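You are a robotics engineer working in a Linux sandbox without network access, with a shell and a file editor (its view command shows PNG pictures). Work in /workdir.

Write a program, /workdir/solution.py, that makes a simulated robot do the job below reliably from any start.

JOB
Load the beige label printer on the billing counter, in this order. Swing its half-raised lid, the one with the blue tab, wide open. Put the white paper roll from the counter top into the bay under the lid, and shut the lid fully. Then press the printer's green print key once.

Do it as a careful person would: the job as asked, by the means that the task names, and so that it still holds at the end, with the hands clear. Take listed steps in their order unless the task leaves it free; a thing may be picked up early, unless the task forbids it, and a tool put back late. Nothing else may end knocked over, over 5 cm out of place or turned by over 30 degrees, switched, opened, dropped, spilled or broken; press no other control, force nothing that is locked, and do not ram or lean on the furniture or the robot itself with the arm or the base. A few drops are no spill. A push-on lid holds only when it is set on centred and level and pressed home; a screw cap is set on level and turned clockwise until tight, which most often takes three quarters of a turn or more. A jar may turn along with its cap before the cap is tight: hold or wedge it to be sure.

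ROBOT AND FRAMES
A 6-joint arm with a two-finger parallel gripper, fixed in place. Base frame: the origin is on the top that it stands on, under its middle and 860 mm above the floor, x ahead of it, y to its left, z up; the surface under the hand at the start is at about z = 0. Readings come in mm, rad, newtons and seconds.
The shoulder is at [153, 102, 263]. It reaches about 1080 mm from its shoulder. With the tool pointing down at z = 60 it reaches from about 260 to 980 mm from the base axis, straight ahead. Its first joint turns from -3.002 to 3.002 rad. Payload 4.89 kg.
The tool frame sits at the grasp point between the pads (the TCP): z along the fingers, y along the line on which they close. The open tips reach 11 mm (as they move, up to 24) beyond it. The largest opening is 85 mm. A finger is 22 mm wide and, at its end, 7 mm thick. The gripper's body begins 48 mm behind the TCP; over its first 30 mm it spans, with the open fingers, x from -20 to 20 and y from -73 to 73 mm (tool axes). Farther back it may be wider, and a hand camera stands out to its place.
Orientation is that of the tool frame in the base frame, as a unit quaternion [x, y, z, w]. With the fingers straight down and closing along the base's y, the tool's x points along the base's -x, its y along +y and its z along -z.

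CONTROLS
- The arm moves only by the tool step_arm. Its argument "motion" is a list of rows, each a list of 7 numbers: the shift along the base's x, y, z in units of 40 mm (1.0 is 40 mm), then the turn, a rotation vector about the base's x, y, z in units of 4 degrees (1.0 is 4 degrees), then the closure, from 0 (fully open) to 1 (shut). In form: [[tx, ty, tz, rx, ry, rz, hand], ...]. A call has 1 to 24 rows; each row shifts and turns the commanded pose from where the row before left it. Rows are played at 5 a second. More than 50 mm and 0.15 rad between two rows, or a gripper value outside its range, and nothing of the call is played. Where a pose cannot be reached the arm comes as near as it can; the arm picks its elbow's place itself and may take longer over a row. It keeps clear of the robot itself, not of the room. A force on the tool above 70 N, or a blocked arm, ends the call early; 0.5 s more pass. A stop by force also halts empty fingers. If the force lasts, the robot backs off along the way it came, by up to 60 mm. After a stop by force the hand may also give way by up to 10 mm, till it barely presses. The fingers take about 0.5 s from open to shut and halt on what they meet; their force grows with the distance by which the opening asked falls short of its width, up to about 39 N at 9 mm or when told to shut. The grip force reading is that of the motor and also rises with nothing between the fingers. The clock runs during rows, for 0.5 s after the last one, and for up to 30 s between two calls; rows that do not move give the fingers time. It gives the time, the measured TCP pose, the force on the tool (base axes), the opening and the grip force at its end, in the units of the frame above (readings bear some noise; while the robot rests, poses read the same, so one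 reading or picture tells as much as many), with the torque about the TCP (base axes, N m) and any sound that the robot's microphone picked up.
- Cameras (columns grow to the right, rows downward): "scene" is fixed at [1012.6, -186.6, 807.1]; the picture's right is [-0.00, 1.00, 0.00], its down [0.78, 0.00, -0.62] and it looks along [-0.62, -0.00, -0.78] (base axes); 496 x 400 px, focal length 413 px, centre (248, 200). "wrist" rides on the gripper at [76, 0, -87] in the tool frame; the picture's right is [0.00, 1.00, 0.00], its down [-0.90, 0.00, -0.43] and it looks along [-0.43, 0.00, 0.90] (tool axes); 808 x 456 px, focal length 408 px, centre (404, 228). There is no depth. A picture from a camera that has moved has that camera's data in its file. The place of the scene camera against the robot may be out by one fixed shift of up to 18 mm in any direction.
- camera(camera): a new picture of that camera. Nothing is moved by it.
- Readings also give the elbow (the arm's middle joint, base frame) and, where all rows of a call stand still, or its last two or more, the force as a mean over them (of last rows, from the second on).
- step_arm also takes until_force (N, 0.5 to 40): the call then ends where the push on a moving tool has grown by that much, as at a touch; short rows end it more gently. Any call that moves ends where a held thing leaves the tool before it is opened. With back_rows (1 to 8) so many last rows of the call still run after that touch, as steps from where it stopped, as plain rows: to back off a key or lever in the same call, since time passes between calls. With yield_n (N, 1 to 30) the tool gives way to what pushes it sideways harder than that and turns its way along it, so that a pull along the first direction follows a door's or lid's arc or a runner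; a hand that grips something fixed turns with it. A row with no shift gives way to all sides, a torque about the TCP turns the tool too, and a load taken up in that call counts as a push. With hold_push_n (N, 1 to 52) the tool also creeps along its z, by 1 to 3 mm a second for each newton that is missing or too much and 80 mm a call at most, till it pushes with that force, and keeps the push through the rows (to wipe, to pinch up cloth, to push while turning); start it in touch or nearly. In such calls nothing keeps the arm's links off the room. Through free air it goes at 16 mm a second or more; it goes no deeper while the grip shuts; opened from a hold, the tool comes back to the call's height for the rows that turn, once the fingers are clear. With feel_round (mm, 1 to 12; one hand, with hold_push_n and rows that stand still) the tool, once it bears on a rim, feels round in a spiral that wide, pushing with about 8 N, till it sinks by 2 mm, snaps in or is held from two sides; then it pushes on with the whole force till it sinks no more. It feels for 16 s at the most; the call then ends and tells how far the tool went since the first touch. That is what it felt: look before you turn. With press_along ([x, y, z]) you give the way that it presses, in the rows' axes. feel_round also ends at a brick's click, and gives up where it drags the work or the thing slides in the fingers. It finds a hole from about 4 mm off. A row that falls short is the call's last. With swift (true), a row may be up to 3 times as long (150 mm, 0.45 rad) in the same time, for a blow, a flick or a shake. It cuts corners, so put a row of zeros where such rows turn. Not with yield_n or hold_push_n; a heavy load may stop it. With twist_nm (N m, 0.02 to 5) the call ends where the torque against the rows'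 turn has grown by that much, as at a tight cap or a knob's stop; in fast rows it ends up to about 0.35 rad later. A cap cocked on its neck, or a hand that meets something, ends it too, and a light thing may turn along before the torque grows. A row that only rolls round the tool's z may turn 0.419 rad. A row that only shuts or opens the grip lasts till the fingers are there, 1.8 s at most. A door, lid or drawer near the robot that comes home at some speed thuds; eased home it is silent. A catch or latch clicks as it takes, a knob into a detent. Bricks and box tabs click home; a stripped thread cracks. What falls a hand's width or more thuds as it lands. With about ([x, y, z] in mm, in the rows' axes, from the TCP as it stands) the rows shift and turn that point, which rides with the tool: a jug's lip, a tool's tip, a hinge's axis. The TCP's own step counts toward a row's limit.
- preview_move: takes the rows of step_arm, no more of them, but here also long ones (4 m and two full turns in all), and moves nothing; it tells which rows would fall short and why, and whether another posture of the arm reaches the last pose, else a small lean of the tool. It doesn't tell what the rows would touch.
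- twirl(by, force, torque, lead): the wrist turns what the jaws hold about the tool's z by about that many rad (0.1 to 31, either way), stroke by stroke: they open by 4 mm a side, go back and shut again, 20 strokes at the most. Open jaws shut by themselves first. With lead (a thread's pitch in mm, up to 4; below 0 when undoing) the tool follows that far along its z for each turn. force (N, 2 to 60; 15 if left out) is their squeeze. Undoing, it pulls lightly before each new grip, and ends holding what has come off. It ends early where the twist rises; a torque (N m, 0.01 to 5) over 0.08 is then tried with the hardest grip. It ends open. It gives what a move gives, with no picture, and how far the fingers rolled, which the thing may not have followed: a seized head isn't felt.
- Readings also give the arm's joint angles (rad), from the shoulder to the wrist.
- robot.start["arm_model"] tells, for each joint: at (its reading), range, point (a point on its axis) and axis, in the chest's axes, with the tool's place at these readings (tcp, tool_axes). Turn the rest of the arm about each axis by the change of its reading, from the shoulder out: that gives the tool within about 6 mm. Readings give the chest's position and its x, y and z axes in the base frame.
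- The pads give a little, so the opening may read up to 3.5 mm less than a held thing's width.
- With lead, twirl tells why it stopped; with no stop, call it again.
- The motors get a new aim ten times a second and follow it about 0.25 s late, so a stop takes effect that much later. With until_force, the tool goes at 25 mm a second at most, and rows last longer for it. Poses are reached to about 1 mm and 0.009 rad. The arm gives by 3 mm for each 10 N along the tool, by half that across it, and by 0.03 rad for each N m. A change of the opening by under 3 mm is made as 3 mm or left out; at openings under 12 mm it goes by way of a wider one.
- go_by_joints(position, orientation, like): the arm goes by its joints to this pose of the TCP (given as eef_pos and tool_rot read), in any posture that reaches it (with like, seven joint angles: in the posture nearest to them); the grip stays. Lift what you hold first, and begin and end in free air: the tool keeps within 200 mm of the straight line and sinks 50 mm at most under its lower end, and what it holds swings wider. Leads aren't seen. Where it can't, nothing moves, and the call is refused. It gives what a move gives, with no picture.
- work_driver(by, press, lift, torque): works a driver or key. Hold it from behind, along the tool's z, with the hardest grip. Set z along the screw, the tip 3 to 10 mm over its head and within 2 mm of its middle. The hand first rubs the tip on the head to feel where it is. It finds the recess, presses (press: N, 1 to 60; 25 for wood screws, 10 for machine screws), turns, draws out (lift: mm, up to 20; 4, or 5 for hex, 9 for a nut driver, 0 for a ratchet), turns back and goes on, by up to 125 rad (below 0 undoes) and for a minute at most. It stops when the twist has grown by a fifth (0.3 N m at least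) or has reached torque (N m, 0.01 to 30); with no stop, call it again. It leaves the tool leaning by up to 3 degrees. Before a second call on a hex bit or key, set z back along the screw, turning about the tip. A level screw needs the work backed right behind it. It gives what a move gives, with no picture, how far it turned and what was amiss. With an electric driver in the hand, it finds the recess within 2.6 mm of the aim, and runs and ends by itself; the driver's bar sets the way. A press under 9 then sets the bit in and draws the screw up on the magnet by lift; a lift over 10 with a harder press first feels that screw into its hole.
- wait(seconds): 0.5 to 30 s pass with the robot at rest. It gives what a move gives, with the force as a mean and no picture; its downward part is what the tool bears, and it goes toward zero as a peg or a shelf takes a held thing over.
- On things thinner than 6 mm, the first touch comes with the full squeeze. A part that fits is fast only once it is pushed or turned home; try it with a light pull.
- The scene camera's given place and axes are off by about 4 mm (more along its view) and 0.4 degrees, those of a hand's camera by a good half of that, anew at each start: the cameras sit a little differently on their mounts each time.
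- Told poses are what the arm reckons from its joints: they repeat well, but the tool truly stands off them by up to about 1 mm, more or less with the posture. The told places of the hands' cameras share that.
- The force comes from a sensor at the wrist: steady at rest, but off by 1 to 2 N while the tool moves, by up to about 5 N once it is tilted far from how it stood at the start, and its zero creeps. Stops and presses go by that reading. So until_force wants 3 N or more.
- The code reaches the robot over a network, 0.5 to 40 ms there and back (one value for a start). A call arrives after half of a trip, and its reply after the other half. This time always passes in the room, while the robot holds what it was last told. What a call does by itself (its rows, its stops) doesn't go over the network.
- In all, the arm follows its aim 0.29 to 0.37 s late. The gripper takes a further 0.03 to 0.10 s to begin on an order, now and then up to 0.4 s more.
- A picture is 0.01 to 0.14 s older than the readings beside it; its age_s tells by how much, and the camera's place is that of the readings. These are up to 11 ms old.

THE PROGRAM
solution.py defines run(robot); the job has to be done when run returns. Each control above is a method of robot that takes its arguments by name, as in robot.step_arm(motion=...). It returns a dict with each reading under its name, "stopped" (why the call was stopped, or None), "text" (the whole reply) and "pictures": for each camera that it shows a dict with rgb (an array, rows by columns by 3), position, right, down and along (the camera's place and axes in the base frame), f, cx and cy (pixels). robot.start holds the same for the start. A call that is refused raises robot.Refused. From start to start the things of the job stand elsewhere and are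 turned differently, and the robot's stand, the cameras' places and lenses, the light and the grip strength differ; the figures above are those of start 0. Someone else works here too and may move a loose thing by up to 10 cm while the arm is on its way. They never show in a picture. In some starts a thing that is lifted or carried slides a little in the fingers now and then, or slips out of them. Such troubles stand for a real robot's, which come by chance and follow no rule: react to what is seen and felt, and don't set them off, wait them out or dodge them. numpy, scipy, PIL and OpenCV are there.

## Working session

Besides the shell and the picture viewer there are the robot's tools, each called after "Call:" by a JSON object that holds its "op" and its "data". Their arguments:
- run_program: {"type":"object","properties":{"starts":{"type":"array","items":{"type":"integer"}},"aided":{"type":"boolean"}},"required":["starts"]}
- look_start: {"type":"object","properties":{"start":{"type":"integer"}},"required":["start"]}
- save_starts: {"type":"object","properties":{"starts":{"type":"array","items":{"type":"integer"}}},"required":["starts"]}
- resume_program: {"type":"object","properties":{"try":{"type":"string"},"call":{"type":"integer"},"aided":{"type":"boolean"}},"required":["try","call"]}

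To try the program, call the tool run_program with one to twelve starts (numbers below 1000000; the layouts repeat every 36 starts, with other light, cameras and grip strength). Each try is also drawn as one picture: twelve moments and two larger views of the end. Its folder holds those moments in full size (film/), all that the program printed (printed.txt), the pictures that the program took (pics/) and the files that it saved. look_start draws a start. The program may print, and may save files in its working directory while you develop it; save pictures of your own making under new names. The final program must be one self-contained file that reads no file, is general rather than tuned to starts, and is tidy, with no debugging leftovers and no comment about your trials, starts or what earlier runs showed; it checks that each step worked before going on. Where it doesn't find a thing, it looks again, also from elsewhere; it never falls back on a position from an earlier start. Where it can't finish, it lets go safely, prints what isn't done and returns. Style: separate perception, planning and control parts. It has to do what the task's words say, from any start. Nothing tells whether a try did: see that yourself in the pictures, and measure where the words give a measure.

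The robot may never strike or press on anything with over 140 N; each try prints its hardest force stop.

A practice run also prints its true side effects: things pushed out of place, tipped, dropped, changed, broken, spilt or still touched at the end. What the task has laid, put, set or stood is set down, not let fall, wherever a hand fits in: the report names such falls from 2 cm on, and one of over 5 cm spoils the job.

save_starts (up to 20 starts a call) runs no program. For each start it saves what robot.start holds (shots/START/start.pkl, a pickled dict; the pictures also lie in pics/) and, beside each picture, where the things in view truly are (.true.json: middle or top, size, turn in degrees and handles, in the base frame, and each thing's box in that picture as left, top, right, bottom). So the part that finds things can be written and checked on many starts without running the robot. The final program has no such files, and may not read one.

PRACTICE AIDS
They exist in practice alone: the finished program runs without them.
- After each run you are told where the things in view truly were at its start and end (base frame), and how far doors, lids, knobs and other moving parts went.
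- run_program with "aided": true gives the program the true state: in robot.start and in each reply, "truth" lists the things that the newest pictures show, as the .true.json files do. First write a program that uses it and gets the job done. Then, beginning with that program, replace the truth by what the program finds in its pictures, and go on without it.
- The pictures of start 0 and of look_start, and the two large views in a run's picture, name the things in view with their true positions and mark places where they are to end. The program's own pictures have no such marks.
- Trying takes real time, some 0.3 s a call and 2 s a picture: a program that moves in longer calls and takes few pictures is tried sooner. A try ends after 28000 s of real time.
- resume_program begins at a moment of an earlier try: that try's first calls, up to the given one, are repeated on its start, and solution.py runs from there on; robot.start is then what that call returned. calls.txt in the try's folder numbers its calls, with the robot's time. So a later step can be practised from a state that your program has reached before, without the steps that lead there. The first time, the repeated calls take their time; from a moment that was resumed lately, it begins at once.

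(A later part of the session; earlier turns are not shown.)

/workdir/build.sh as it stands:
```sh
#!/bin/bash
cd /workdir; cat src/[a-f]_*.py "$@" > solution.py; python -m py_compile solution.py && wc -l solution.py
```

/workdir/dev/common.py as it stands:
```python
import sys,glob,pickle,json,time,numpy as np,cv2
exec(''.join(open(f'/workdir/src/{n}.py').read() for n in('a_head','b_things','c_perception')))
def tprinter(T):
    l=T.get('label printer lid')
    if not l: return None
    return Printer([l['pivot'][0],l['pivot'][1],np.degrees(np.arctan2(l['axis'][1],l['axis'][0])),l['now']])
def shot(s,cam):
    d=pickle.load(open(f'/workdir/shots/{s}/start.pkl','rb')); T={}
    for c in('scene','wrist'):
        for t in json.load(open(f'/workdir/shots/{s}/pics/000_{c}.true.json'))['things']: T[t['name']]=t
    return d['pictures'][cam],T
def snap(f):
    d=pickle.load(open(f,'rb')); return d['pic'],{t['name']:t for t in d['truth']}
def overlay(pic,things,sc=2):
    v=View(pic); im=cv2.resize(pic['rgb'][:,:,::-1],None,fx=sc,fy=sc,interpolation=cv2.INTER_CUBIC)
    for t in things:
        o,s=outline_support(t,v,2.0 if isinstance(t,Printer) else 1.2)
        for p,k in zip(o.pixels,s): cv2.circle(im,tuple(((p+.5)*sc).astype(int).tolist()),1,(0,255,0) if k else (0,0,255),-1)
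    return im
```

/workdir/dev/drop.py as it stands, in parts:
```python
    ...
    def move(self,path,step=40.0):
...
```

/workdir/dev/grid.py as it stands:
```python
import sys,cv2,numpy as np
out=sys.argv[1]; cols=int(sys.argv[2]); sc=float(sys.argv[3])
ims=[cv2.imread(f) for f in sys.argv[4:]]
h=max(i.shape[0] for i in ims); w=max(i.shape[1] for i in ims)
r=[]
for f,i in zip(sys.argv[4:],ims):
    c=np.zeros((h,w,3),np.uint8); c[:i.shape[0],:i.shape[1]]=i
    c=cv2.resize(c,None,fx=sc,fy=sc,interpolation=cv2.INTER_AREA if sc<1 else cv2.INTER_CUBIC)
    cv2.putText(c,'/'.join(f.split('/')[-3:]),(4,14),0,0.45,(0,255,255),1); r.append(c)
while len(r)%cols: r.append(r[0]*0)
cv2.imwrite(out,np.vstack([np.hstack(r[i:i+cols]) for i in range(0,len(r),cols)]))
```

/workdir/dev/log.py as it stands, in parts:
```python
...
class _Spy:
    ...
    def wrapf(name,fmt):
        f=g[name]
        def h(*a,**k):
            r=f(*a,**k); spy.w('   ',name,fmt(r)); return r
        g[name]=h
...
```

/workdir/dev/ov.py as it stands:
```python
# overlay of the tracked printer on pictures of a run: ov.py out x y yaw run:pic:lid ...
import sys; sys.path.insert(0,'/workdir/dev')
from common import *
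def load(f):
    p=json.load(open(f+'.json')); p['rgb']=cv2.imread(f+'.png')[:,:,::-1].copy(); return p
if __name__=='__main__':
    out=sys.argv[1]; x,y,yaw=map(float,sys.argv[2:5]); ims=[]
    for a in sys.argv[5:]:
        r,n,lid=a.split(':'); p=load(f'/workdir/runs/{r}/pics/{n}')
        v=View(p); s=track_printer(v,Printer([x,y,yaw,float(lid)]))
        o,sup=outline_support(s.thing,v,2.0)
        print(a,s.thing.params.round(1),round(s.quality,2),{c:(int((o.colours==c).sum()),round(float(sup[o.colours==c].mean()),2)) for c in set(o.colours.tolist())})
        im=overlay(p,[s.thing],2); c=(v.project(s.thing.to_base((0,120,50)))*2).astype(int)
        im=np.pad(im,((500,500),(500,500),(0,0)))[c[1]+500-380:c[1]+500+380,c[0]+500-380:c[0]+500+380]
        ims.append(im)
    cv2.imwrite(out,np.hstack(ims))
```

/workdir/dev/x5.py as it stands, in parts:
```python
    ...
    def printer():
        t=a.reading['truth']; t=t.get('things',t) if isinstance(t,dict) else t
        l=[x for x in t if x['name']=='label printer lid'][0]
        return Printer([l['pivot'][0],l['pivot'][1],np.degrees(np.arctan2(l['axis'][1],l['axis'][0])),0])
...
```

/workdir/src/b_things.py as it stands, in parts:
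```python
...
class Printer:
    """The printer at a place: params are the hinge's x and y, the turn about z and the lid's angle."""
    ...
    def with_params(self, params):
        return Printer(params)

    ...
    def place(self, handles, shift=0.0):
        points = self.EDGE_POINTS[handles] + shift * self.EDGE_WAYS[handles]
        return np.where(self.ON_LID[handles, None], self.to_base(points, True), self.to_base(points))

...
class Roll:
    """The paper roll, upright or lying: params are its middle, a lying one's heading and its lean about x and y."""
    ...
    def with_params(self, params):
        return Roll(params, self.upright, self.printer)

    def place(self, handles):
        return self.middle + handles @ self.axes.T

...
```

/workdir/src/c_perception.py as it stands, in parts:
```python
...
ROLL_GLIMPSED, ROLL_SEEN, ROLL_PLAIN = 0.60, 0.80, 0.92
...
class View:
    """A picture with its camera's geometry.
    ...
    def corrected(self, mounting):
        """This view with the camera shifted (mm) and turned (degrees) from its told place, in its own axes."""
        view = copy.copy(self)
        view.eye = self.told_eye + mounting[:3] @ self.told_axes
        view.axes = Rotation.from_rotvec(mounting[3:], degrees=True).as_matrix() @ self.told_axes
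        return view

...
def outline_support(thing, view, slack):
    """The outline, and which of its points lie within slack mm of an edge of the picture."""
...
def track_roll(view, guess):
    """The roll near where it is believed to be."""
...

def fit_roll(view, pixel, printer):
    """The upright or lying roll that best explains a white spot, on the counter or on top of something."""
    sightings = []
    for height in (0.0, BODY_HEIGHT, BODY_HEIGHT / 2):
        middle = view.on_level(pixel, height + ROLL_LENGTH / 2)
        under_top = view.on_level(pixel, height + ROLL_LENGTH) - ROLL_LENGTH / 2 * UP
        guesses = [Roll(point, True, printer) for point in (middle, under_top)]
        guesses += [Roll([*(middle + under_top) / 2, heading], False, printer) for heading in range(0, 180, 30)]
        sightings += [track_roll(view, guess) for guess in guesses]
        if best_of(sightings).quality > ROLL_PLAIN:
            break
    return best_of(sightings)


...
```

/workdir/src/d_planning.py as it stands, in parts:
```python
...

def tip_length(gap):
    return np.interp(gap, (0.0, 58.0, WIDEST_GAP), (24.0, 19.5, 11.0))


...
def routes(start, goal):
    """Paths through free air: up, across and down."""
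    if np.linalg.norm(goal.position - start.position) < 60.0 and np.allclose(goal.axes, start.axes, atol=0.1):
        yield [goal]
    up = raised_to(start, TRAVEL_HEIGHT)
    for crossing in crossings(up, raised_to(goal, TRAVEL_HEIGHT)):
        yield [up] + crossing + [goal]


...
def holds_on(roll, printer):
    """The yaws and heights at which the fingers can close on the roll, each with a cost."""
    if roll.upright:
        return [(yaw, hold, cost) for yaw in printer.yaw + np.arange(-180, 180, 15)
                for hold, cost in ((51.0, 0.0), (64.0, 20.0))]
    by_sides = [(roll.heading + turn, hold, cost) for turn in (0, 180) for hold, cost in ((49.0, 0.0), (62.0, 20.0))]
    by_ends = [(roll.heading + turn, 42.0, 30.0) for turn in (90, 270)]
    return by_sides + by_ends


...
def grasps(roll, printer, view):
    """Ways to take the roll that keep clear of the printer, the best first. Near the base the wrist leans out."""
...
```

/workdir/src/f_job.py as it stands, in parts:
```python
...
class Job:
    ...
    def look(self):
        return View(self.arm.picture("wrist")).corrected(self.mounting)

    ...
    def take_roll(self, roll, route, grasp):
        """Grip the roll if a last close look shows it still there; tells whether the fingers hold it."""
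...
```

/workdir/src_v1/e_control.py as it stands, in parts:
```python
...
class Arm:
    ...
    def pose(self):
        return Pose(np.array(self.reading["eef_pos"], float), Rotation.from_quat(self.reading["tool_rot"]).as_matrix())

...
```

```bash
cd /workdir; cat src/f_job.py; cat dev/log.py dev/dropp.py dev/drop.py dev/res.py
```

```text
# ======================================================================================================
# The job
# ======================================================================================================

TRIES = 3
ROLL_TRIES = 10


class Job:
    def __init__(self, robot):
        self.arm = Arm(robot)
        self.printer = None
        self.mounting = np.zeros(6)  # how the hand camera is off from its told place and axes

    # Looking ------------------------------------------------------------------------------------------

    def look(self):
        return View(self.arm.picture("wrist")).corrected(self.mounting)

    def look_from(self, poses):
        """The hand camera's view, with the fingers out of the way, from the first of these poses in reach."""
        if not self.arm.travel(poses):
            return None
        self.arm.set_gap(WIDEST_GAP)
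        return self.look()

    def views_around(self):
        """Views for a search: from where the arm is, then all round from high above the counter."""
        yield View(self.arm.picture("scene"))
        yield self.look()
        for yaw in (90.0, 0.0, -90.0, 180.0):
            view = self.look_from([Pose(LOOKOUT, tool_axes(yaw))])
            if view:
                yield view
                yield View(self.arm.picture("scene"))

    def printer_guesses(self, lid):
        if self.printer:
            yield self.printer.with_lid(lid)
        for view in self.views_around():
            sighting = find_printer(view, lid)
            if sighting.quality >= PRINTER_GLIMPSED:
                yield sighting.thing

    def watch_printer(self, lid, yaw=0.0, forward=150.0, least_quality=PRINTER_SEEN):
        """Measure the printer's place and its lid's angle from above; gives the view."""
        for guess in self.printer_guesses(lid):
            view = self.look_from(views_of_printer(guess, yaw, forward))
            sighting = track_printer(view, guess) if view else Sighting(None, 0.0)
            if sighting.quality >= least_quality:
                self.printer = sighting.thing
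                return view
        raise Unfinished("the printer is not to be seen")

    def locate_printer(self):
        """Look at the printer with the hand turned three ways, which also tells how its camera is mounted."""
        views = []
        for yaw, forward in ((90.0, 120.0), (-90.0, 120.0), (0.0, 150.0)):
            views.append(self.watch_printer(LID_HALF_RAISED, yaw, forward, PRINTER_SEEN if views else PRINTER_GLIMPSED))
            self.printer, self.mounting = calibrate(views, self.printer)

    def roll_places(self, expected):
        if expected is not None:
            yield expected
        for view in self.views_around():
            for roll, _ in find_rolls(view, self.printer, count=8):
                if self.printer.to_own(roll.middle)[1] > -ROLL_LENGTH:  # not in the wall behind the printer
                    yield roll.middle

    def look_down_on_roll(self, place):
        """The best fit near a place, from a view that follows it till the hand is right above; and that view."""
        sighting, view = Sighting(None, 0.0), None
        for _ in range(TRIES):
            view = self.look_from(views_from_above(place, self.printer))
            sighting = best_of(find_rolls(view, self.printer, place, 180.0) if view else [])
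            if not sighting.thing or np.linalg.norm(sighting.thing.middle - place) < 40.0:
                break
            place = sighting.thing.middle
        return sighting, view

    def find_roll(self, expected):
        """The roll as seen from right above it, and that view. It is None if it is only known to be in the bay."""
        for place in self.roll_places(expected):
            (roll, quality), view = self.look_down_on_roll(place)
            if quality >= ROLL_SEEN:
                return roll, view
            if view and self.bay_shows_paper(view):
                return roll if roll and self.printer.holds(roll) else None, view
        raise Unfinished("the paper roll is not to be seen")

    def bay_shows_paper(self, view):
        overhead = np.linalg.norm((self.arm.pose.position - self.printer.to_base(BAY_MIDDLE))[:2]) < 100.0
        return overhead and bay_is_loaded(view, self.printer)

    # The lid ------------------------------------------------------------------------------------------

    def push_lid(self, pushes, swing_force, finish_force):
        """Make the first push that is in reach; tells whether it swung freely and ended against something."""
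        for push in pushes:
            route = self.arm.route(push.approach, push.swing + [push.finish])
            if route:
                self.arm.set_gap(push.gap)
                return (self.arm.move(route) and self.arm.feel(push.swing, swing_force)
                        and not self.arm.feel([push.finish], finish_force, step=0.9))
        raise Unfinished("the lid is out of reach")

    def open_lid(self):
        for _ in range(TRIES):
            self.push_lid(lid_openings(self.printer), swing_force=6.0, finish_force=3.0)
            self.arm.shift(25.0 * self.printer.front + 10.0 * UP)
            self.watch_printer(LID_WIDE_OPEN)
            if self.printer.lid > LID_WIDE_OPEN - 9.0:
                return
        raise Unfinished("the lid does not stay wide open")

    def shut_lid(self):
        for _ in range(TRIES):
            touched = self.push_lid(lid_closings(self.printer), swing_force=8.0, finish_force=6.0)
            seated = touched and abs(lid_lift(self.arm.pose, self.arm.gap)) < 3.5
            self.watch_printer(0.0, forward=200.0)
            if seated and self.printer.lid < 6.0:
                return
        raise Unfinished("the lid does not shut")

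    # The roll -----------------------------------------------------------------------------------------

    def holding_roll(self):
        return self.arm.closure == 1.0 and 2 * ROLL_RADIUS - 6.0 < self.arm.gap < ROLL_LENGTH + 3.0

    def plan_transfer(self, roll, view):
        """The best grasp from which the bay is in reach, with the way to it and the way on; or None."""
        for grasp in grasps(roll, self.printer, view):
            route = self.arm.route(shifted(grasp.pose, HOVER_HEIGHT * UP), [grasp.pose])
            for carry in carries(grasp, self.printer) if route else ():
                if self.arm.reaches(route + [grasp.pose, carry.lift] + carry.across + [carry.lower]):
                    return route, grasp, carry
        return None

    def take_roll(self, roll, route, grasp):
        """Grip the roll if a last close look shows it still there; tells whether the fingers hold it."""
        if not self.arm.move(route):
            return False
        close, quality = track_roll(self.look(), roll)
        if quality < ROLL_GLIMPSED or np.linalg.norm((close.middle - roll.middle)[:2]) > 7.0:
            return False
        self.arm.set_gap(grasp.gap)
        if not self.arm.feel([grasp.pose], 5.0):
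            return False
        self.arm.set_gap(0.0)
        if not self.holding_roll():
            self.arm.set_gap(grasp.gap)
        return self.holding_roll()

    def set_down(self, pose):
        """Lower the roll till it bears on something, and let go if that is at about the height of the pose."""
        bears = not self.arm.feel([shifted(pose, -6.0 * UP)], 4.0) and self.holding_roll()
        if bears and self.arm.pose.position[2] < pose.position[2] + 16.0:
            self.arm.set_gap(RELEASE_GAP)
            return True
        return False

    def put_back(self, carry):
        """Return the roll to the free spot from which it was taken."""
        up = raised_to(self.arm.pose, carry.lift.position[2])
        path = next((path for path in crossings(up, carry.lift) if self.arm.reaches([up] + path)), None)
        if path:
            self.arm.move([up] + path, step=30.0)
        self.let_go()

    def let_go(self):
        """Set down whatever is held right below the hand, and open the fingers."""
        if self.holding_roll():
            self.arm.feel([shifted(self.arm.pose, (ROLL_RADIUS - self.arm.pose.position[2]) * UP)], 4.0)
            self.arm.set_gap(RELEASE_GAP)

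    def bring_roll(self, roll, view):
        """Try to set the roll into the bay. If that fails, gives the place at which to look for it again."""
        transfer = self.plan_transfer(roll, view) if roll else None
        if not transfer:
            if roll and not self.printer.holds(roll):
                raise Unfinished("there is no way to grip the paper roll")
            print("The roll is down in the bay, with no room for the fingers around it; it stays as it is.")
            return None
        route, grasp, carry = transfer
        if not self.take_roll(roll, route, grasp):
            return roll.middle
        carried = self.arm.move([carry.lift], step=20.0) and self.arm.move(carry.across, step=30.0)
        if carried and self.set_down(carry.lower):
            return None
        self.arm.wait(1.0)
        if self.holding_roll():
            self.put_back(carry)
            self.watch_printer(self.printer.lid)
            return roll.middle
        print("The roll slipped out of the fingers; looking for it again.")
        return np.array([*self.arm.pose.position[:2], ROLL_LENGTH / 2])

    def load_roll(self):
        expected = None
        for _ in range(ROLL_TRIES):
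            expected = self.bring_roll(*self.find_roll(expected))
            if expected is None and bay_is_loaded(self.watch_printer(self.printer.lid), self.printer):
                return
        raise Unfinished("the paper roll could not be set into the bay")

    # The key ------------------------------------------------------------------------------------------

    def stand_before_key(self):
        """Feel for the printer's top in front of the key, and hold the fingertips just above it."""
        for press in key_presses(self.printer):
            route = self.arm.route(press.approach, [press.touch])
            if route:
                self.arm.set_gap(0.0)
                touched = self.arm.move(route) and not self.arm.feel([press.touch], 4.0, step=2.0)
                on_top = abs(self.arm.pose.position[2] - tip_length(0.0) - BODY_HEIGHT) < 3.5
                return touched and on_top and self.arm.shift(2.5 * UP)
        raise Unfinished("the print key is out of reach")

    def push_key(self):
        """Push the key in, farther if it has not clicked yet, and let it out again; tells whether it clicked."""
        clicks, start = self.arm.clicks, self.arm.pose
        for depth in (KEY_TRAVEL + 1.5, KEY_TRAVEL + 4.0):
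            if self.arm.clicks == clicks:
                self.arm.move([shifted(start, -(KEY_RUN_UP + depth) * self.printer.front)], step=1.2)
        self.arm.move([start], step=2.0)
        return self.arm.clicks > clicks

    def press_key(self):
        for _ in range(TRIES):
            clicked = self.stand_before_key() and self.push_key()
            if label_shows(self.watch_printer(0.0, forward=220.0), self.printer):
                return
            if clicked:
                raise Unfinished("the key clicked, but no label shows on the tray")
        raise Unfinished("the print key does not go in")


def run(robot):
    job = Job(robot)
    steps = [("find the printer", job.locate_printer), ("open the lid", job.open_lid),
             ("put the roll into the bay", job.load_roll), ("shut the lid", job.shut_lid),
             ("press the print key", job.press_key)]
    for number, (_, step) in enumerate(steps):
        try:
            step()
        except (Unfinished, robot.Refused) as reason:
            print(f"Stopped, as {reason}. Not done: {', '.join(name for name, _ in steps[number:])}.")
            job.let_go()
            job.arm.move([raised_to(job.arm.pose, TRAVEL_HEIGHT)])
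            return
    print("Done: the roll is in the printer, the lid is shut and a label has been printed.")


# ---- development logging (not part of the final program)
_run = run
class _Spy:
    def __init__(s, r): s.r=r; s.start=r.start; s.Refused=r.Refused; s.f=open('log.txt','w'); s.n=0
    def w(s,*a): print(*a,file=s.f,flush=True)
    def step_arm(s,motion,**k):
        o=s.r.step_arm(motion=motion,**k); s.rep('step',len(motion),k,o); return o
    def wait(s,**k):
        o=s.r.wait(**k); s.rep('wait',0,k,o); return o
    def rep(s,what,n,k,o):
        import inspect
        who='<'.join(f.function for f in inspect.stack(0)[3:7] if f.function not in('run','play','<module>'))
        extra=[l for l in o['text'].split('\n') if 'reach' in l]
        s.w(o['time'],who,n,k or '',o['eef_pos'],'F',o['wrist_force'],'gap',o['finger_gap'],'q7',o['joint angles'][6],(o['stopped'] or '')[:60],o.get('heard') or '',extra or '')
    def preview_move(s,motion):
        o=s.r.preview_move(motion=motion); s.w('   preview',len(motion),o['text'][:130].replace('\n',' ')); return o
    def camera(s,camera):
        s.n+=1; s.w('   picture',s.n,camera); return s.r.camera(camera=camera)
def run(robot):
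    spy=_Spy(robot); g=globals()
    def wrapf(name,fmt):
        f=g[name]
        def h(*a,**k):
            r=f(*a,**k); spy.w('   ',name,fmt(r)); return r
        g[name]=h
    sg=lambda s: (None if s.thing is None else (getattr(s.thing,'upright',''),s.thing.params.round(1).tolist()),round(float(s.quality),2))
    wrapf('track_printer',sg); wrapf('find_rolls',lambda L:[sg(s) for s in L]); wrapf('bay_is_loaded',str); wrapf('label_shows',str); wrapf('lid_lift',str)
    wrapf('grasps',lambda L:(len(L),[(round(x.yaw),x.pitch,x.gap,x.hold) for x in L[:3]]))
    _run(spy)
RESUME_PRINTER=[469.2,-363.5,0,100]; RESUME_MOUNT=[1.9,-1.9,-2.3,-0.17,-0.04,0]; FIRST_PLAIN=True; DROPS=[(48,250,0,10),(-90,150,0,10),(0,184,0,20),(120,330,50,10),(20,170,0,0)]


# ---- practice only: let the roll fall at chosen places and see how the program recovers
_run2 = run
def run(robot):
    pending=[]; state={}
    old_move=Arm.move; old_places=Job.roll_places; old_load=Job.load_roll
    def truth(arm):
        t=arm.robot.r.camera(camera='wrist').get('truth') or []
        t=t.get('things',t) if isinstance(t,dict) else t
        P=state['job'].printer
        return [(P.to_own(x['centre']).round().tolist(),x.get('tilt'),x.get('yaw')) for x in t if 'roll' in x['name'] and 'bay' not in x['name']]
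    def move(self,path,step=40.0):
        if step==30.0 and pending:
            u,v,tilt,speed=pending.pop(); P=state['job'].printer
            if tilt=='set':   # stand the roll on the counter at u, v, leaning the wrist out as far as needed
                place=P.to_base((u,v,0)); h=self.pose.position[2]-112
                for pitch,d in itertools.product((0,15,28,38),(0,30,-30)):
                    g=Pose(place+(h+speed)*UP,tool_axes(outward_yaw(place)+d,pitch)); r=self.route(shifted(g,60*UP),[g])
                    if r: break
                old_move(self,r); self.feel([g],4.0); self.set_gap(85.0); self.wait(1.0); old_move(self,[raised_to(g,200)]); self.closure=1.0
                print('SET',(u,v,pitch),'->',truth(self),'t',self.reading['time']); self.robot.w('DROP',u,v,tilt,speed)
                return False
            goal=Pose(P.to_base((u,v+speed*2,self.pose.position[2]+(12 if tilt else 0))),self.pose.axes)
            old_move(self,[goal])
            if tilt: old_move(self,[Pose(goal.position,goal.axes@Rotation.from_euler('y',tilt,degrees=True).as_matrix())])
            row=[*(-P.front*speed/40).tolist(),0,0,0]
            self.play([row+[1.0]]*2+[row+[0.1]]*2); self.closure=1.0; self.wait(1.5)
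            old_move(self,[raised_to(goal,230)])
            old_move(self,[Pose(self.pose.position,tool_axes(yaw_of(goal.axes)))])
            print('DROP',(u,v,tilt,speed),'->',truth(self),'t',self.reading['time']); self.robot.w('DROP',u,v,tilt,speed)
            return False
        return old_move(self,path,step)
    def places(self,expected):
        if expected is None and state.get('again'): expected=self.printer.to_base(BAY_MIDDLE)+28*UP
        return old_places(self,expected)
    def load(self):
        state['job']=self
        if FIRST_PLAIN: old_load(self); state["again"]=True; print("   loaded",truth(self.arm))
        for d in DROPS:
            pending.append(d); old_load(self); state['again']=True
            print('   loaded',truth(self.arm),'t',self.arm.reading['time'],'printer',self.printer.params.round())
            if pending: print('   (drop not made)'); break
    Arm.move=move; Job.roll_places=places; Job.load_roll=load
    _run2(robot)
# practice only: resume with the lid open
def _loc(self): self.printer=Printer(RESUME_PRINTER); self.mounting=np.array(RESUME_MOUNT); self.watch_printer(100.0)
Job.locate_printer=_loc; Job.open_lid=lambda self: None
```

```bash
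cd /workdir; sed -n '108,175p' runs/027_start12/log.txt | cut -c1-260; cat runs/027_start12/printed.txt; cat dev/pn.py
```

```text
DROP -90 150 0 10
265.7 bring_roll<load_roll<load 0 {'seconds': 1.0} [380.0, -193.1, 230.1] F [0.1, 0.1, -0.9] gap 0.0 q7 1.457   
   preview 5 every row is in reach
269.3 move<move<travel<look_from 14  [380.0, -193.0, 217.9] F [-0.9, 0.6, 0.2] gap 0.0 q7 0.668   
270.8 nudge<set_gap<look_from<look_down_on_roll 1  [380.0, -193.0, 217.8] F [-0.8, 0.5, 0.3] gap 85.2 q7 0.668   
   picture 17 wrist
    find_rolls [((False, [366.1, -213.1, 28.5, 0.4, 0.0, 0.0]), 1.0)]
    grasps (6, [(270, 0.0, 85.0, 42.0), (90, 0.0, 85.0, 42.0), (270, 0.0, 70.0, 42.0)])
   preview 6 every row is in reach
   preview 12 every row is in reach
276.9 move<move<take_roll<bring_roll 23  [367.0, -212.3, 87.7] F [-0.7, 0.6, 0.5] gap 85.2 q7 2.154   
   picture 18 wrist
   preview 5 every row is in reach
282.3 move<move<travel<look_from 23  [365.1, -213.4, 218.3] F [-0.6, 0.5, 0.3] gap 85.2 q7 0.602   
   picture 19 wrist
    find_rolls [((False, [366.0, -213.2, 28.5, 0.2, -0.0, 0.0]), 1.0)]
    grasps (6, [(270, 0.0, 85.0, 42.0), (90, 0.0, 85.0, 42.0), (270, 0.0, 70.0, 42.0)])
   preview 6 every row is in reach
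   preview 12 every row is in reach
288.5 move<move<take_roll<bring_roll 23  [366.9, -213.6, 87.6] F [0.4, 0.3, 0.9] gap 85.2 q7 2.159   
   picture 20 wrist
   preview 5 every row is in reach
294.0 move<move<travel<look_from 23  [365.7, -213.5, 218.8] F [0.3, 0.5, 0.1] gap 85.2 q7 0.599   
   picture 21 wrist
    find_rolls [((False, [365.9, -213.3, 28.5, 0.4, -0.0, 0.0]), 1.0)]
    grasps (6, [(270, 0.0, 85.0, 42.0), (90, 0.0, 85.0, 42.0), (270, 0.0, 70.0, 42.0)])
   preview 6 every row is in reach
   preview 12 every row is in reach
300.1 move<move<take_roll<bring_roll 23  [365.4, -214.1, 86.6] F [-0.4, -0.3, 0.5] gap 85.2 q7 2.155   
   picture 22 wrist
   preview 5 every row is in reach
305.5 move<move<travel<look_from 23  [364.9, -211.8, 218.8] F [-0.3, 0.5, 0.6] gap 85.2 q7 0.595   
   picture 23 wrist
    find_rolls [((False, [366.1, -213.3, 28.5, 0.5, -0.0, 0.0]), 1.0)]
    grasps (6, [(270, 0.0, 85.0, 42.0), (90, 0.0, 85.0, 42.0), (270, 0.0, 70.0, 42.0)])
   preview 6 every row is in reach
   preview 12 every row is in reach
311.7 move<move<take_roll<bring_roll 23  [367.1, -213.8, 86.8] F [-0.9, 0.2, 0.1] gap 85.2 q7 2.157   
   picture 24 wrist
   preview 5 every row is in reach
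317.2 move<move<travel<look_from 23  [365.2, -213.6, 218.3] F [-1.2, 0.1, 0.6] gap 85.2 q7 0.6   
   picture 25 wrist
    find_rolls [((False, [365.9, -213.2, 28.5, 0.2, -0.0, 0.0]), 1.0)]
    grasps (6, [(270, 0.0, 85.0, 42.0), (90, 0.0, 85.0, 42.0), (270, 0.0, 70.0, 42.0)])
   preview 6 every row is in reach
   preview 12 every row is in reach
323.3 move<move<take_roll<bring_roll 23  [365.4, -214.1, 87.1] F [-1.0, 0.3, -0.4] gap 85.2 q7 2.155   
   picture 26 wrist
   preview 5 every row is in reach
328.8 move<move<travel<look_from 23  [364.7, -212.2, 219.1] F [-0.9, 0.8, -0.1] gap 85.2 q7 0.602   
   picture 27 wrist
    find_rolls [((False, [366.1, -213.4, 28.5, 0.1, -0.0, 0.0]), 1.0)]
    grasps (6, [(270, 0.0, 85.0, 42.0), (90, 0.0, 85.0, 42.0), (270, 0.0, 70.0, 42.0)])
   preview 6 every row is in reach
   preview 12 every row is in reach
334.9 move<move<take_roll<bring_roll 23  [366.5, -213.9, 86.9] F [-0.2, 0.9, 0.0] gap 85.2 q7 2.161   
   picture 28 wrist
   preview 5 every row is in reach
340.4 move<move<travel<look_from 23  [366.7, -214.0, 218.4] F [-0.2, 0.8, 0.3] gap 85.2 q7 0.593   
   picture 29 wrist
    find_rolls [((False, [366.0, -213.4, 28.5, 0.4, -0.0, 0.0]), 1.0)]
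    grasps (6, [(270, 0.0, 85.0, 42.0), (90, 0.0, 85.0, 42.0), (270, 0.0, 70.0, 42.0)])
   preview 6 every row is in reach
   preview 12 every row is in reach
346.4 move<move<take_roll<bring_roll 23  [366.8, -213.9, 87.0] F [-0.8, 0.1, 1.4] gap 85.2 q7 2.161   
   picture 30 wrist
   preview 5 every row is in reach
351.9 move<move<travel<look_from 23  [364.5, -214.0, 218.5] F [-0.6, 0.7, 0.3] gap 85.2 q7 0.595   
   loaded [([-2.0, 62.0, 37.0], 0, 63.0)]
DROP (48, 250, 0, 10) -> [([75.0, 218.0, 35.0], 15, 111.0)] t 192.2
The roll slipped out of the fingers; looking for it again.
   loaded [([0.0, 63.0, 37.0], 0, 109.0)] t 241.3 printer [ 469. -363.   -0.  100.]
DROP (-90, 150, 0, 10) -> [([-104.0, 149.0, 28.0], 90, 90.0)] t 264.1
The roll slipped out of the fingers; looking for it again.
Stopped, as the paper roll could not be set into the bay. Not done: put the roll into the bay, shut the lid, press the print key.
# print file names of the n-th pictures of a run (numbers as in log.txt; dev truth pictures are counted as well with -t)
import sys,glob,os,re
d='/workdir/runs/'+sys.argv[1]
files=sorted(f for f in glob.glob(d+'/pics/*.png') if not os.path.basename(f).startswith('000'))
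order=[]
for l in open(d+'/log.txt'):
    m=re.match(r'\s+picture (\d+)',l)
    if m: order.append(int(m[1]))
    elif l.startswith('DROP') or l.startswith('TRUTH'): order.append(None)
    elif 'bay_is_loaded True' in l and '-t' in sys.argv: order.append(None)
print(' '.join(files[order.index(int(n))] for n in sys.argv[2:] if n!='-t'))
```

```bash
cd /workdir; F=$(python dev/pn.py 027_start12 17 18 -t); echo $F; python dev/grid.py /tmp/g.png 2 0.8 $F
```

```text
/workdir/runs/027_start12/pics/225_wrist.png /workdir/runs/027_start12/pics/230_wrist.png
```

View /tmp/g.png

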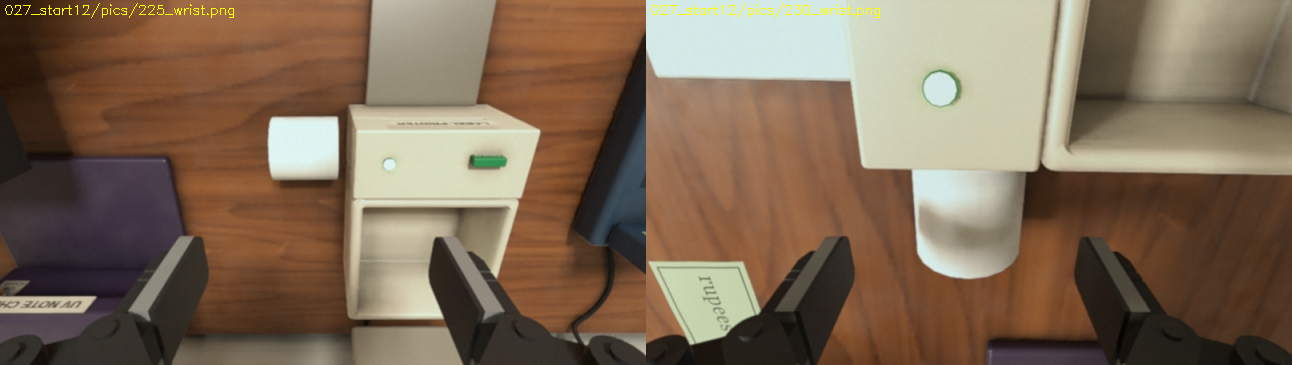

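```bash
cd /workdir; cat dev/t8.py | head -50; ls dev; cat runs/027_start12/pics/230_wrist.json
```

```text
import sys,subprocess; sys.path.insert(0,'/workdir/dev')
from common import *
from ov import load
P=Printer([469.2,-363.5,-0.2,100]); m=np.array([1.9,-1.9,-2.3,-0.17,-0.04,0])
fs=subprocess.check_output('python dev/pn.py 020_start12 12 13 14 35 37 38 40 41 -t',shell=True,text=True).split()
sg=lambda s:(s.thing.upright,s.thing.params.round(1).tolist(),round(float(s.quality),2))
last=None
for f in fs:
    v=View(load(f[:-4])).corrected(m); R=find_rolls(v,P,np.array([460,-200,28.]),180.)
    print(f[-14:],[sg(s) for s in R], 'track',last and sg(track_roll(v,last)))
    if R: last=R[0].thing
common.py
drop.py
dropp.py
e1.py
e2.py
e3.py
e4.py
e5.py
e6.py
ehead.py
fitbox.py
g.png
geo.py
grid.py
lib.py
log.py
lst.py
m_s0.png
m_s1.png
m_s2.png
m_w0.png
m_w1.png
m_w2.png
mont.py
noseat.py
ov.py
pk.py
pn.py
res.py
short.py
sum.sh
t1.py
t2.py
t3.py
t4.py
t5.py
t6.py
t7.py
t8.py
t9.py
x1.py
x2.py
x3.py
x4.py
x5.py
x5p.py
x6.py
x7.py
xk.py
{"position": [442.2, -211.4, 175.0], "right": [0.0165, -0.9999, -0.0011], "down": [-0.9027, -0.0154, 0.4299], "along": [-0.4298, -0.0061, -0.9029], "f": 408.3, "cx": 404.0, "cy": 228.0, "age_s": 0.087}
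```

```bash
cd /workdir; cat dev/common.py; cat > dev/t10.py <<'E'
import sys,subprocess; sys.path.insert(0,'/workdir/dev')
from common import *
from ov import load
P=Printer([469.2,-363.5,-0.2,100]); m=np.array([1.9,-1.9,-2.3,-0.17,-0.04,0])
v=View(load('runs/027_start12/pics/230_wrist')).corrected(m)
r=Roll([366.1,-213.1,28.5,0.4],False,P)
for d in [(0,0),(5,0),(0,5),(10,0),(-10,0),(0,10),(0,-10),(-20,0),(0,20),(-40,0),(0,50),(0,100)]:
    g=r.with_params(r.params+np.pad(d,(0,4)))
    s=track_roll(v,g); o,sup=outline_support(s.thing,v,2.0)
    print(d,s.thing.params.round(1),round(s.quality,2),len(sup),sup.mean().round(2),'moved',np.linalg.norm((s.thing.middle-g.middle)[:2]).round(1))
E
python dev/t10.py
```

```text
import sys,glob,pickle,json,time,numpy as np,cv2
exec(''.join(open(f'/workdir/src/{n}.py').read() for n in('a_head','b_things','c_perception')))
def tprinter(T):
    l=T.get('label printer lid')
    if not l: return None
    return Printer([l['pivot'][0],l['pivot'][1],np.degrees(np.arctan2(l['axis'][1],l['axis'][0])),l['now']])
def shot(s,cam):
    d=pickle.load(open(f'/workdir/shots/{s}/start.pkl','rb')); T={}
    for c in('scene','wrist'):
        for t in json.load(open(f'/workdir/shots/{s}/pics/000_{c}.true.json'))['things']: T[t['name']]=t
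    return d['pictures'][cam],T
def snap(f):
    d=pickle.load(open(f,'rb')); return d['pic'],{t['name']:t for t in d['truth']}
def overlay(pic,things,sc=2):
    v=View(pic); im=cv2.resize(pic['rgb'][:,:,::-1],None,fx=sc,fy=sc,interpolation=cv2.INTER_CUBIC)
    for t in things:
        o,s=outline_support(t,v,2.0 if isinstance(t,Printer) else 1.2)
        for p,k in zip(o.pixels,s): cv2.circle(im,tuple(((p+.5)*sc).astype(int).tolist()),1,(0,255,0) if k else (0,0,255),-1)
    return im
(0, 0) [ 3.664e+02 -2.143e+02  2.850e+01 -1.000e-01  0.000e+00 -0.000e+00] 0.47 38 1.0 moved 1.2
(5, 0) [ 3.664e+02 -2.143e+02  2.850e+01 -1.000e-01  0.000e+00 -0.000e+00] 0.47 38 1.0 moved 4.9
(0, 5) [ 366.4 -214.3   28.5    0.     0.    -0. ] 0.47 38 1.0 moved 6.2
(10, 0) [ 366.3 -214.3   28.5    0.     0.    -0. ] 0.47 38 1.0 moved 9.8
(-10, 0) [ 3.664e+02 -2.143e+02  2.850e+01  1.000e-01  0.000e+00 -0.000e+00] 0.47 38 1.0 moved 10.3
(0, 10) [ 366.4 -214.3   28.5   -0.     0.    -0. ] 0.47 38 1.0 moved 11.2
(0, -10) [ 366.3 -214.3   28.5    0.     0.    -0. ] 0.47 38 1.0 moved 8.9
(-20, 0) [ 3.507e+02 -2.143e+02  2.850e+01  1.000e-01  0.000e+00  0.000e+00] 0.01 45 0.51 moved 4.7
(0, 20) [ 382.  -208.8   28.5  -90.    -0.    -0. ] -0.21 31 0.45 moved 22.3
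(-40, 0) [ 332.5 -213.1   28.5   -3.3    0.    -0. ] -0.22 60 0.32 moved 6.4
(0, 50) [ 350.6 -160.2   28.5    0.4    0.    -0. ] -0.18 52 0.15 moved 15.7
(0, 100) [ 363.4 -120.8   28.5  -49.6   -0.     0. ] -0.02 60 0.13 moved 8.1
```

```bash
cd /workdir; python - <<'E'
import re
def sub(f,a,b):
    s=open(f).read(); assert s.count(a)==1,(f,a,s.count(a)); open(f,'w').write(s.replace(a,b))
sub('src/c_perception.py','''def fit_roll(view, pixel, printer):''','''def roll_in_place(view, roll):
    """Whether the roll, as far as the printer lets it be seen, is still within a few mm of its place."""
    close = track_roll(view, roll).thing
    supported = outline_support(close, view, 2.0)[1]
    return len(supported) < 12 or (supported.mean() > 0.6 and np.linalg.norm((close.middle - roll.middle)[:2]) < 7.0)


def fit_roll(view, pixel, printer):''')
sub('src/d_planning.py','''def tip_length(gap):''','''def alike(pose, other, distance, degrees):
    turn = np.degrees(Rotation.from_matrix(pose.axes @ other.axes.T).magnitude())
    return np.linalg.norm(pose.position - other.position) < distance and turn < degrees


def tip_length(gap):''')
sub('src/d_planning.py','''    if np.linalg.norm(goal.position - start.position) < 60.0 and np.allclose(goal.axes, start.axes, atol=0.1):
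''','''    if alike(start, goal, 60.0, 6.0):
''')
sub('src/d_planning.py','''    by_sides = [(roll.heading + turn, hold, cost) for turn in (0, 180) for hold, cost in ((49.0, 0.0), (62.0, 20.0))]
    by_ends = [(roll.heading + turn, 42.0, 30.0) for turn in (90, 270)]
    return by_sides + by_ends
''','''    by_ends = [(roll.heading + turn, hold, cost) for turn in (0, 180) for hold, cost in ((49.0, 0.0), (62.0, 20.0))]
    by_sides = [(roll.heading + turn, 42.0, 30.0) for turn in (90, 270)]
    return by_ends + by_sides
''')
sub('src/f_job.py','''        self.mounting = np.zeros(6)  # how the hand camera is off from its told place and axes
''','''        self.mounting = np.zeros(6)  # how the hand camera is off from its told place and axes
        self.failed_grasps = []
''')
sub('src/f_job.py','''        for grasp in grasps(roll, self.printer, view):
            route =''','''        def failures(grasp):
            return sum(alike(grasp.pose, failed.pose, 8.0, 25.0) for failed in self.failed_grasps)

        for grasp in sorted(grasps(roll, self.printer, view), key=failures):
            route =''')
sub('src/f_job.py','''        if not self.arm.move(route):
            return False
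        close, quality = track_roll(self.look(), roll)
        if quality < ROLL_GLIMPSED or np.linalg.norm((close.middle - roll.middle)[:2]) > 7.0:
            return False
''','''        if not (self.arm.move(route) and roll_in_place(self.look(), roll)):
            return False
''')
sub('src/f_job.py','''        if not self.take_roll(roll, route, grasp):
            return roll.middle
''','''        if not self.take_roll(roll, route, grasp):
            self.failed_grasps.append(grasp)
            return roll.middle
''')
sub('dev/log.py',"wrapf('bay_is_loaded',str);","wrapf('bay_is_loaded',str); wrapf('roll_in_place',str);")
E
cat > dev/t11.py <<'E'
import sys,re,ast,os; sys.path.insert(0,'/workdir/dev')
from common import *
from ov import load
for d in sorted(glob.glob('runs/01[678]_*')):
    if not os.path.exists(d+'/log.txt'): continue
    files=sorted(f for f in glob.glob(d+'/pics/*.png') if not os.path.basename(f).startswith('000'))
    P=R=None; prev=''
    for l in open(d+'/log.txt'):
        if 'track_printer' in l:
            x=ast.literal_eval(l.split('track_printer')[1].strip()); P=Printer(x[0][1])
        m=re.match(r'\s+picture (\d+)',l)
        if m and 'take_roll' in prev:
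            v=View(load(files[int(m[1])-1][:-4])); s=track_roll(v,R); sup=outline_support(s.thing,v,2.0)[1]
            print(d[5:],round(s.quality,2),len(sup),sup.mean().round(2),np.linalg.norm((s.thing.middle-R.middle)[:2]).round(1),roll_in_place(v,R))
        if 'find_rolls' in l:
            x=ast.literal_eval(l.split('find_rolls')[1].strip())
            if x: R=Roll(x[0][0][1][:4],x[0][0][0],P)
        prev=l
E
python dev/t11.py
```

```text
016_start1 0.09 120 0.18 5.1 False
016_start1 1.09 120 0.98 1.9 True
016_start15 0.09 120 0.22 7.5 False
016_start15 1.09 120 0.99 1.8 True
016_start2 1.08 120 0.98 1.1 True
016_start21 1.09 120 0.98 1.6 True
016_start24 0.06 120 0.34 13.4 False
016_start24 1.09 120 0.98 3.7 True
016_start3 1.02 120 0.98 3.0 True
017_start10 1.09 120 0.98 3.2 True
017_start11 1.08 120 0.99 1.0 True
017_start21 -0.06 120 0.11 10.2 False
017_start21 1.08 120 0.98 2.4 True
017_start5 1.09 120 0.98 2.8 True
017_start6 0.29 120 0.22 12.2 False
017_start6 1.09 120 0.98 3.4 True
017_start7 1.08 120 0.99 0.5 True
017_start7 1.08 120 0.98 0.6 True
017_start8 1.08 120 0.98 1.9 True
017_start9 1.09 120 0.98 4.0 True
018_start12 1.09 120 0.98 3.4 True
018_start13 1.08 120 0.98 1.3 True
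018_start14 1.09 120 0.98 2.2 True
018_start16 1.09 120 0.98 4.0 True
018_start16 1.08 120 0.98 4.0 True
018_start17 1.09 120 0.98 1.7 True
018_start17 1.09 120 0.98 1.6 True
018_start18 1.09 120 0.98 2.4 True
018_start19 1.0 120 0.98 6.9 True
018_start20 1.08 120 0.98 1.9 True
018_start22 1.09 120 0.99 0.9 True
018_start23 0.04 120 0.28 9.2 False
018_start23 1.09 120 0.98 3.9 True
018_start25 -0.06 120 0.12 13.7 False
018_start25 1.09 120 0.98 5.8 True
018_start25 1.08 120 0.98 5.5 True
018_start4 1.08 120 0.98 1.5 True
018_start4 1.08 120 0.99 1.5 True
```

```bash
cd /workdir; cat > dev/dropp.py <<'E'
RESUME_PRINTER=[469.2,-363.5,0,100]; RESUME_MOUNT=[1.9,-1.9,-2.3,-0.17,-0.04,0]; FIRST_PLAIN=True; DROPS=[(-90,150,0,10),(0,184,0,20),(120,330,50,10),(20,170,0,0)]
E
./build.sh dev/log.py dev/dropp.py dev/drop.py dev/res.py
```

```text
1166 solution.py
```

Call:
{"op": "resume_program", "data": {"try": "025_start12", "call": 95, "aided": true}}

```text
start 12: the program ran to its end; ended at 336 s after 134 calls; force stops 0; side effects: none; picture: runs/028_start12/film.png
truly, at the start (base frame, mm): label printer lid middle [470.0, -306.0, 126.0], turned to 30.0 degrees (shut 0.0, open 100.0); thermal paper roll middle [546.0, 33.0, 29.0], turned 179.0 degrees; label printer roll bay top [470.0, -300.0, 8.0], turned 180.0 degrees; label printer print key middle [500.0, -202.0, 85.0], slid to -0.0 (shut 0.0, open 3.0); label printer middle [470.0, -213.0, 43.0], turned 180.0 degrees; label printer plug middle [440.0, -488.0, 150.0], turned 180.0 degrees; card reader pay key middle [690.0, -135.0, 38.0], slid to -0.0 (shut 0.0, open 3.0)
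truly, at the end (base frame, mm): label printer lid middle [470.0, -297.0, 92.0], turned to -0.0 degrees (shut 0.0, open 100.0); label printer print key middle [500.0, -202.0, 85.0], slid to -0.0 (shut 0.0, open 3.0); label printer middle [470.0, -213.0, 43.0], turned 180.0 degrees; card reader pay key middle [690.0, -135.0, 38.0], slid to -0.0 (shut 0.0, open 3.0); label printer plug middle [440.0, -488.0, 150.0], turned 180.0 degrees; card reader middle [710.0, -215.0, 48.0], turned 180.0 degrees; banknote middle [230.0, -30.0, 0.0], its own corners [[299.0, 2.0, 0.0], [159.0, 1.0, 0.0], [160.0, -63.0, 0.0], [300.0, -62.0, 0.0]], 100% lying open; label printer cord middle [442.0, -444.0, 35.0]
truly, parts that move: label printer lid turns from 0 (shut) to 100 (open) degrees: 30 at the start, -0 to 100 on the way, -0 at the end; label printer print key slides from 0 (shut) to 3 (open) mm: -0 at the start, -0 to 2.3 on the way, -0 at the end; card reader pay key slides from 0 (shut) to 3 (open) mm: -0 at the start, -0 to -0 on the way, -0 at the end; lost drawer slides from 0 (shut) to 336 (open) mm: 0 at the start, 0 to 0 on the way, 0 at the end; note checker power switch turns from 0 (shut) to 50 (open) degrees: 0 at the start, 0 to 0 on the way, 0 at the end
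   loaded [([-3.0, 61.0, 37.0], 0, 63.0)]
DROP (-90, 150, 0, 10) -> [([-105.0, 148.0, 28.0], 90, 92.0)] t 191.1
The roll slipped out of the fingers; looking for it again.
   loaded [([0.0, 64.0, 36.0], 90, 135.0)] t 225.1 printer [ 469. -364.   -0.  100.]
DROP (0, 184, 0, 20) -> [([36.0, 228.0, 41.0], 0, 99.0)] t 248.2
The roll slipped out of the fingers; looking for it again.
   loaded [([0.0, 63.0, 37.0], 0, 84.0)] t 279.9 printer [ 470. -363.   -0.  100.]
The roll is down in the bay, with no room for the fingers around it; it stays as it is.
   loaded [([13.0, 90.0, 37.0], 0, 84.0)] t 294.6 printer [ 470. -363.   -0.  100.]
   (drop not made)
Done: the roll is in the printer, the lid is shut and a label has been printed.
```

```bash
cd /workdir; awk '/DROP 0 184/{f=1} f' runs/028_start12/log.txt | sed -n '18,70p' | cut -c1-220
```

```text
273.5 feel<set_down<bring_roll<load_roll 11 {'until_force': 4.0} [470.7, -300.4, 59.8] F [-0.1, 0.3, 0.9] gap 55.5 q7 1.464 stopped in row 11: the force on the tool changed by as much   
274.7 nudge<set_gap<set_down<bring_roll 1  [470.1, -299.6, 59.8] F [0.2, 0.2, 0.1] gap 63.6 q7 1.456   
   preview 5 every row is in reach
278.8 move<move<travel<look_from 17  [469.7, -213.0, 330.7] F [-0.3, 0.2, -1.0] gap 63.6 q7 0.801   
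279.9 nudge<set_gap<look_from<watch_printer 1  [470.0, -213.8, 330.2] F [-0.2, 0.0, -0.2] gap 85.2 q7 0.801   
   picture 15 wrist
    track_printer (('', [469.6, -363.4, -0.3, 99.7]), 0.82)
    bay_is_loaded True
   preview 5 every row is in reach
282.3 move<move<travel<look_from 7  [470.4, -299.3, 226.3] F [-0.4, 0.5, 0.4] gap 85.2 q7 0.679   
   picture 16 wrist
    find_rolls [((True, [470.6, -300.3, 36.5, 0.0, -0.0, 0.0]), 1.01)]
    grasps (3, [(45, 0.0, 70.0, 64.0), (-45, 0.0, 70.0, 64.0), (-45, 12.0, 70.0, 64.0)])
   preview 6 every row is in reach
   preview 12 every row is in reach
287.3 move<move<take_roll<bring_roll 17  [470.4, -299.4, 116.7] F [-0.4, 0.4, 0.1] gap 85.2 q7 -0.11   
   picture 17 wrist
    roll_in_place False
   preview 5 every row is in reach
291.6 move<move<travel<look_from 17  [470.2, -300.7, 227.2] F [-0.1, 0.9, 0.7] gap 85.2 q7 0.675   
   picture 18 wrist
    find_rolls [((True, [483.5, -272.9, 36.5, 0.0, -0.0, -0.0]), 1.02)]
    grasps (0, [])
   preview 5 every row is in reach
294.6 move<move<travel<look_from 7  [470.3, -213.3, 329.6] F [-0.5, 0.3, -0.2] gap 85.2 q7 0.801   
   picture 19 wrist
    track_printer (('', [469.7, -363.4, -0.2, 99.8]), 0.81)
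    bay_is_loaded True
   preview 17 every row is in reach
296.0 nudge<set_gap<push_lid<shut_lid 1  [470.3, -213.4, 329.5] F [-0.6, 0.3, -0.3] gap 60.4 q7 0.801   
298.5 move<move<push_lid<shut_lid 9  [469.4, -417.0, 266.0] F [-0.3, -0.1, 0.2] gap 60.4 q7 0.55   
306.3 feel<push_lid<shut_lid 24 {'until_force': 8.0} [470.0, -302.7, 191.4] F [0.5, -0.4, 0.1] gap 60.4 q7 0.681   
310.3 feel<push_lid<shut_lid 12 {'until_force': 8.0} [469.6, -267.0, 121.9] F [0.8, 0.2, 0.1] gap 60.4 q7 0.728   
313.4 feel<push_lid<shut_lid 17 {'until_force': 6.0} [469.6, -267.0, 114.8] F [0.0, 1.0, 0.3] gap 60.4 q7 0.721 stopped in row 13: the force on the tool changed by as much   
    lid_lift 0.009089292452387099
   preview 5 every row is in reach
316.1 move<move<travel<look_from 10  [470.3, -162.9, 330.0] F [0.0, 0.1, -0.2] gap 60.4 q7 0.888   
317.2 nudge<set_gap<look_from<watch_printer 1  [470.3, -162.9, 329.9] F [-0.3, 0.1, 0.1] gap 85.2 q7 0.888   
   picture 20 wrist
    track_printer (('', [469.9, -363.2, -0.1, 1.0]), 0.93)
   preview 6 every row is in reach
318.8 nudge<set_gap<stand_before_key<press_key 1  [470.4, -162.9, 329.8] F [-0.4, 0.3, 0.0] gap 0.0 q7 0.888   
321.9 move<move<stand_before_key<press_key 12  [501.6, -179.5, 128.8] F [-0.2, 1.2, 0.0] gap 0.0 q7 0.464   
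325.0 feel<stand_before_key<press_key 14 {'until_force': 4.0} [502.3, -179.3, 109.1] F [-0.1, 0.2, 0.6] gap 0.0 q7 0.473 stopped in row 13: the force on the tool changed by as much   
326.1 move<move<shift<stand_before_key 2  [502.3, -179.0, 111.1] F [0.1, 0.4, -0.1] gap 0.0 q7 0.473   
328.6 move<move<push_key<press_key 9  [502.6, -188.4, 110.9] F [-1.7, 2.9, 0.3] gap 0.0 q7 0.457  click 
330.6 move<move<push_key<press_key 6  [501.8, -179.7, 110.9] F [-0.4, 0.3, 0.2] gap 0.0 q7 0.471   
   preview 5 every row is in reach
333.9 move<move<travel<look_from 13  [469.7, -142.7, 330.2] F [-0.4, 0.4, -0.1] gap 0.0 q7 0.92   
335.4 nudge<set_gap<look_from<watch_printer 1  [469.7, -142.7, 330.1] F [-0.4, 0.4, 0.2] gap 85.2 q7 0.92   
   picture 21 wrist
    track_printer (('', [469.9, -363.0, -0.1, 0.9]), 0.96)
    label_shows True
```

```bash
cd /workdir; cat > dev/dropp.py <<'E'
RESUME_PRINTER=[469.2,-363.5,0,100]; RESUME_MOUNT=[1.9,-1.9,-2.3,-0.17,-0.04,0]; FIRST_PLAIN=False; DROPS=[(120,330,50,10),(20,170,0,0),(0,135,0,10),(90,60,0,0)]
E
./build.sh dev/log.py dev/dropp.py dev/drop.py dev/res.py
```

```text
1166 solution.py
```

Call:
{"op": "resume_program", "data": {"try": "022_start12", "call": 23, "aided": true}}

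```text
start 12: the program ran to its end; ended at 247 s after 139 calls; force stops 0; side effects: none; picture: runs/029_start12/film.png
truly, at the start (base frame, mm): label printer lid middle [470.0, -306.0, 126.0], turned to 30.0 degrees (shut 0.0, open 100.0); thermal paper roll middle [546.0, 33.0, 29.0], turned 179.0 degrees; label printer roll bay top [470.0, -300.0, 8.0], turned 180.0 degrees; label printer print key middle [500.0, -202.0, 85.0], slid to -0.0 (shut 0.0, open 3.0); label printer middle [470.0, -213.0, 43.0], turned 180.0 degrees; label printer plug middle [440.0, -488.0, 150.0], turned 180.0 degrees; card reader pay key middle [690.0, -135.0, 38.0], slid to -0.0 (shut 0.0, open 3.0)
truly, at the end (base frame, mm): label printer lid middle [470.0, -297.0, 92.0], turned to -0.0 degrees (shut 0.0, open 100.0); label printer print key middle [500.0, -202.0, 85.0], slid to -0.0 (shut 0.0, open 3.0); label printer middle [470.0, -213.0, 43.0], turned 180.0 degrees; card reader pay key middle [690.0, -135.0, 38.0], slid to -0.0 (shut 0.0, open 3.0); label printer plug middle [440.0, -488.0, 150.0], turned 180.0 degrees; card reader middle [710.0, -215.0, 48.0], turned 180.0 degrees; banknote middle [230.0, -30.0, 0.0], its own corners [[300.0, 2.0, 0.0], [160.0, 2.0, 0.0], [160.0, -62.0, 0.0], [300.0, -62.0, 0.0]], 100% lying open; label printer cord middle [442.0, -444.0, 35.0]
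truly, parts that move: label printer lid turns from 0 (shut) to 100 (open) degrees: 30 at the start, -0 to 100 on the way, -0 at the end; label printer print key slides from 0 (shut) to 3 (open) mm: -0 at the start, -0 to 1.8 on the way, -0 at the end; card reader pay key slides from 0 (shut) to 3 (open) mm: -0 at the start, -0 to -0 on the way, -0 at the end; lost drawer slides from 0 (shut) to 336 (open) mm: 0 at the start, 0 to 0 on the way, 0 at the end
DROP (120, 330, 50, 10) -> [([151.0, 363.0, 29.0], 0, 176.0)] t 69.5
The roll slipped out of the fingers; looking for it again.
   loaded [([0.0, 63.0, 37.0], 0, 176.0)] t 103.2 printer [ 470. -363.   -0.  100.]
DROP (20, 170, 0, 0) -> [([19.0, 299.0, 40.0], 91, 180.0)] t 126.3
The roll slipped out of the fingers; looking for it again.
   loaded [([0.0, 64.0, 36.0], 90, 135.0)] t 165.4 printer [ 470. -364.   -0.  100.]
DROP (0, 135, 0, 10) -> [([14.0, 48.0, 36.0], 90, -141.0)] t 187.9
The roll slipped out of the fingers; looking for it again.
The roll is down in the bay, with no room for the fingers around it; it stays as it is.
   loaded [([14.0, 48.0, 36.0], 90, -141.0)] t 200.8 printer [ 469. -363.   -0.  100.]
The roll is down in the bay, with no room for the fingers around it; it stays as it is.
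   loaded [([14.0, 48.0, 36.0], 90, -141.0)] t 206.1 printer [ 469. -364.   -0.  100.]
   (drop not made)
Done: the roll is in the printer, the lid is shut and a label has been printed.
```

```bash
cd /workdir; cat > dev/wrong.py <<'E'

# practice only: the first carry aims beside the bay
_carries=carries; _n=[0]
_take=Job.take_roll
def _tk(self,*a):
    r=_take(self,*a); _n[0]+=bool(r); return r
Job.take_roll=_tk
def carries(grasp,printer):
    return _carries(grasp, Printer(printer.params+[45,0,0,0]) if _n[0]==0 else printer)
E
./build.sh dev/log.py dev/dropp.py dev/wrong.py dev/res.py
```

```text
1130 solution.py
```

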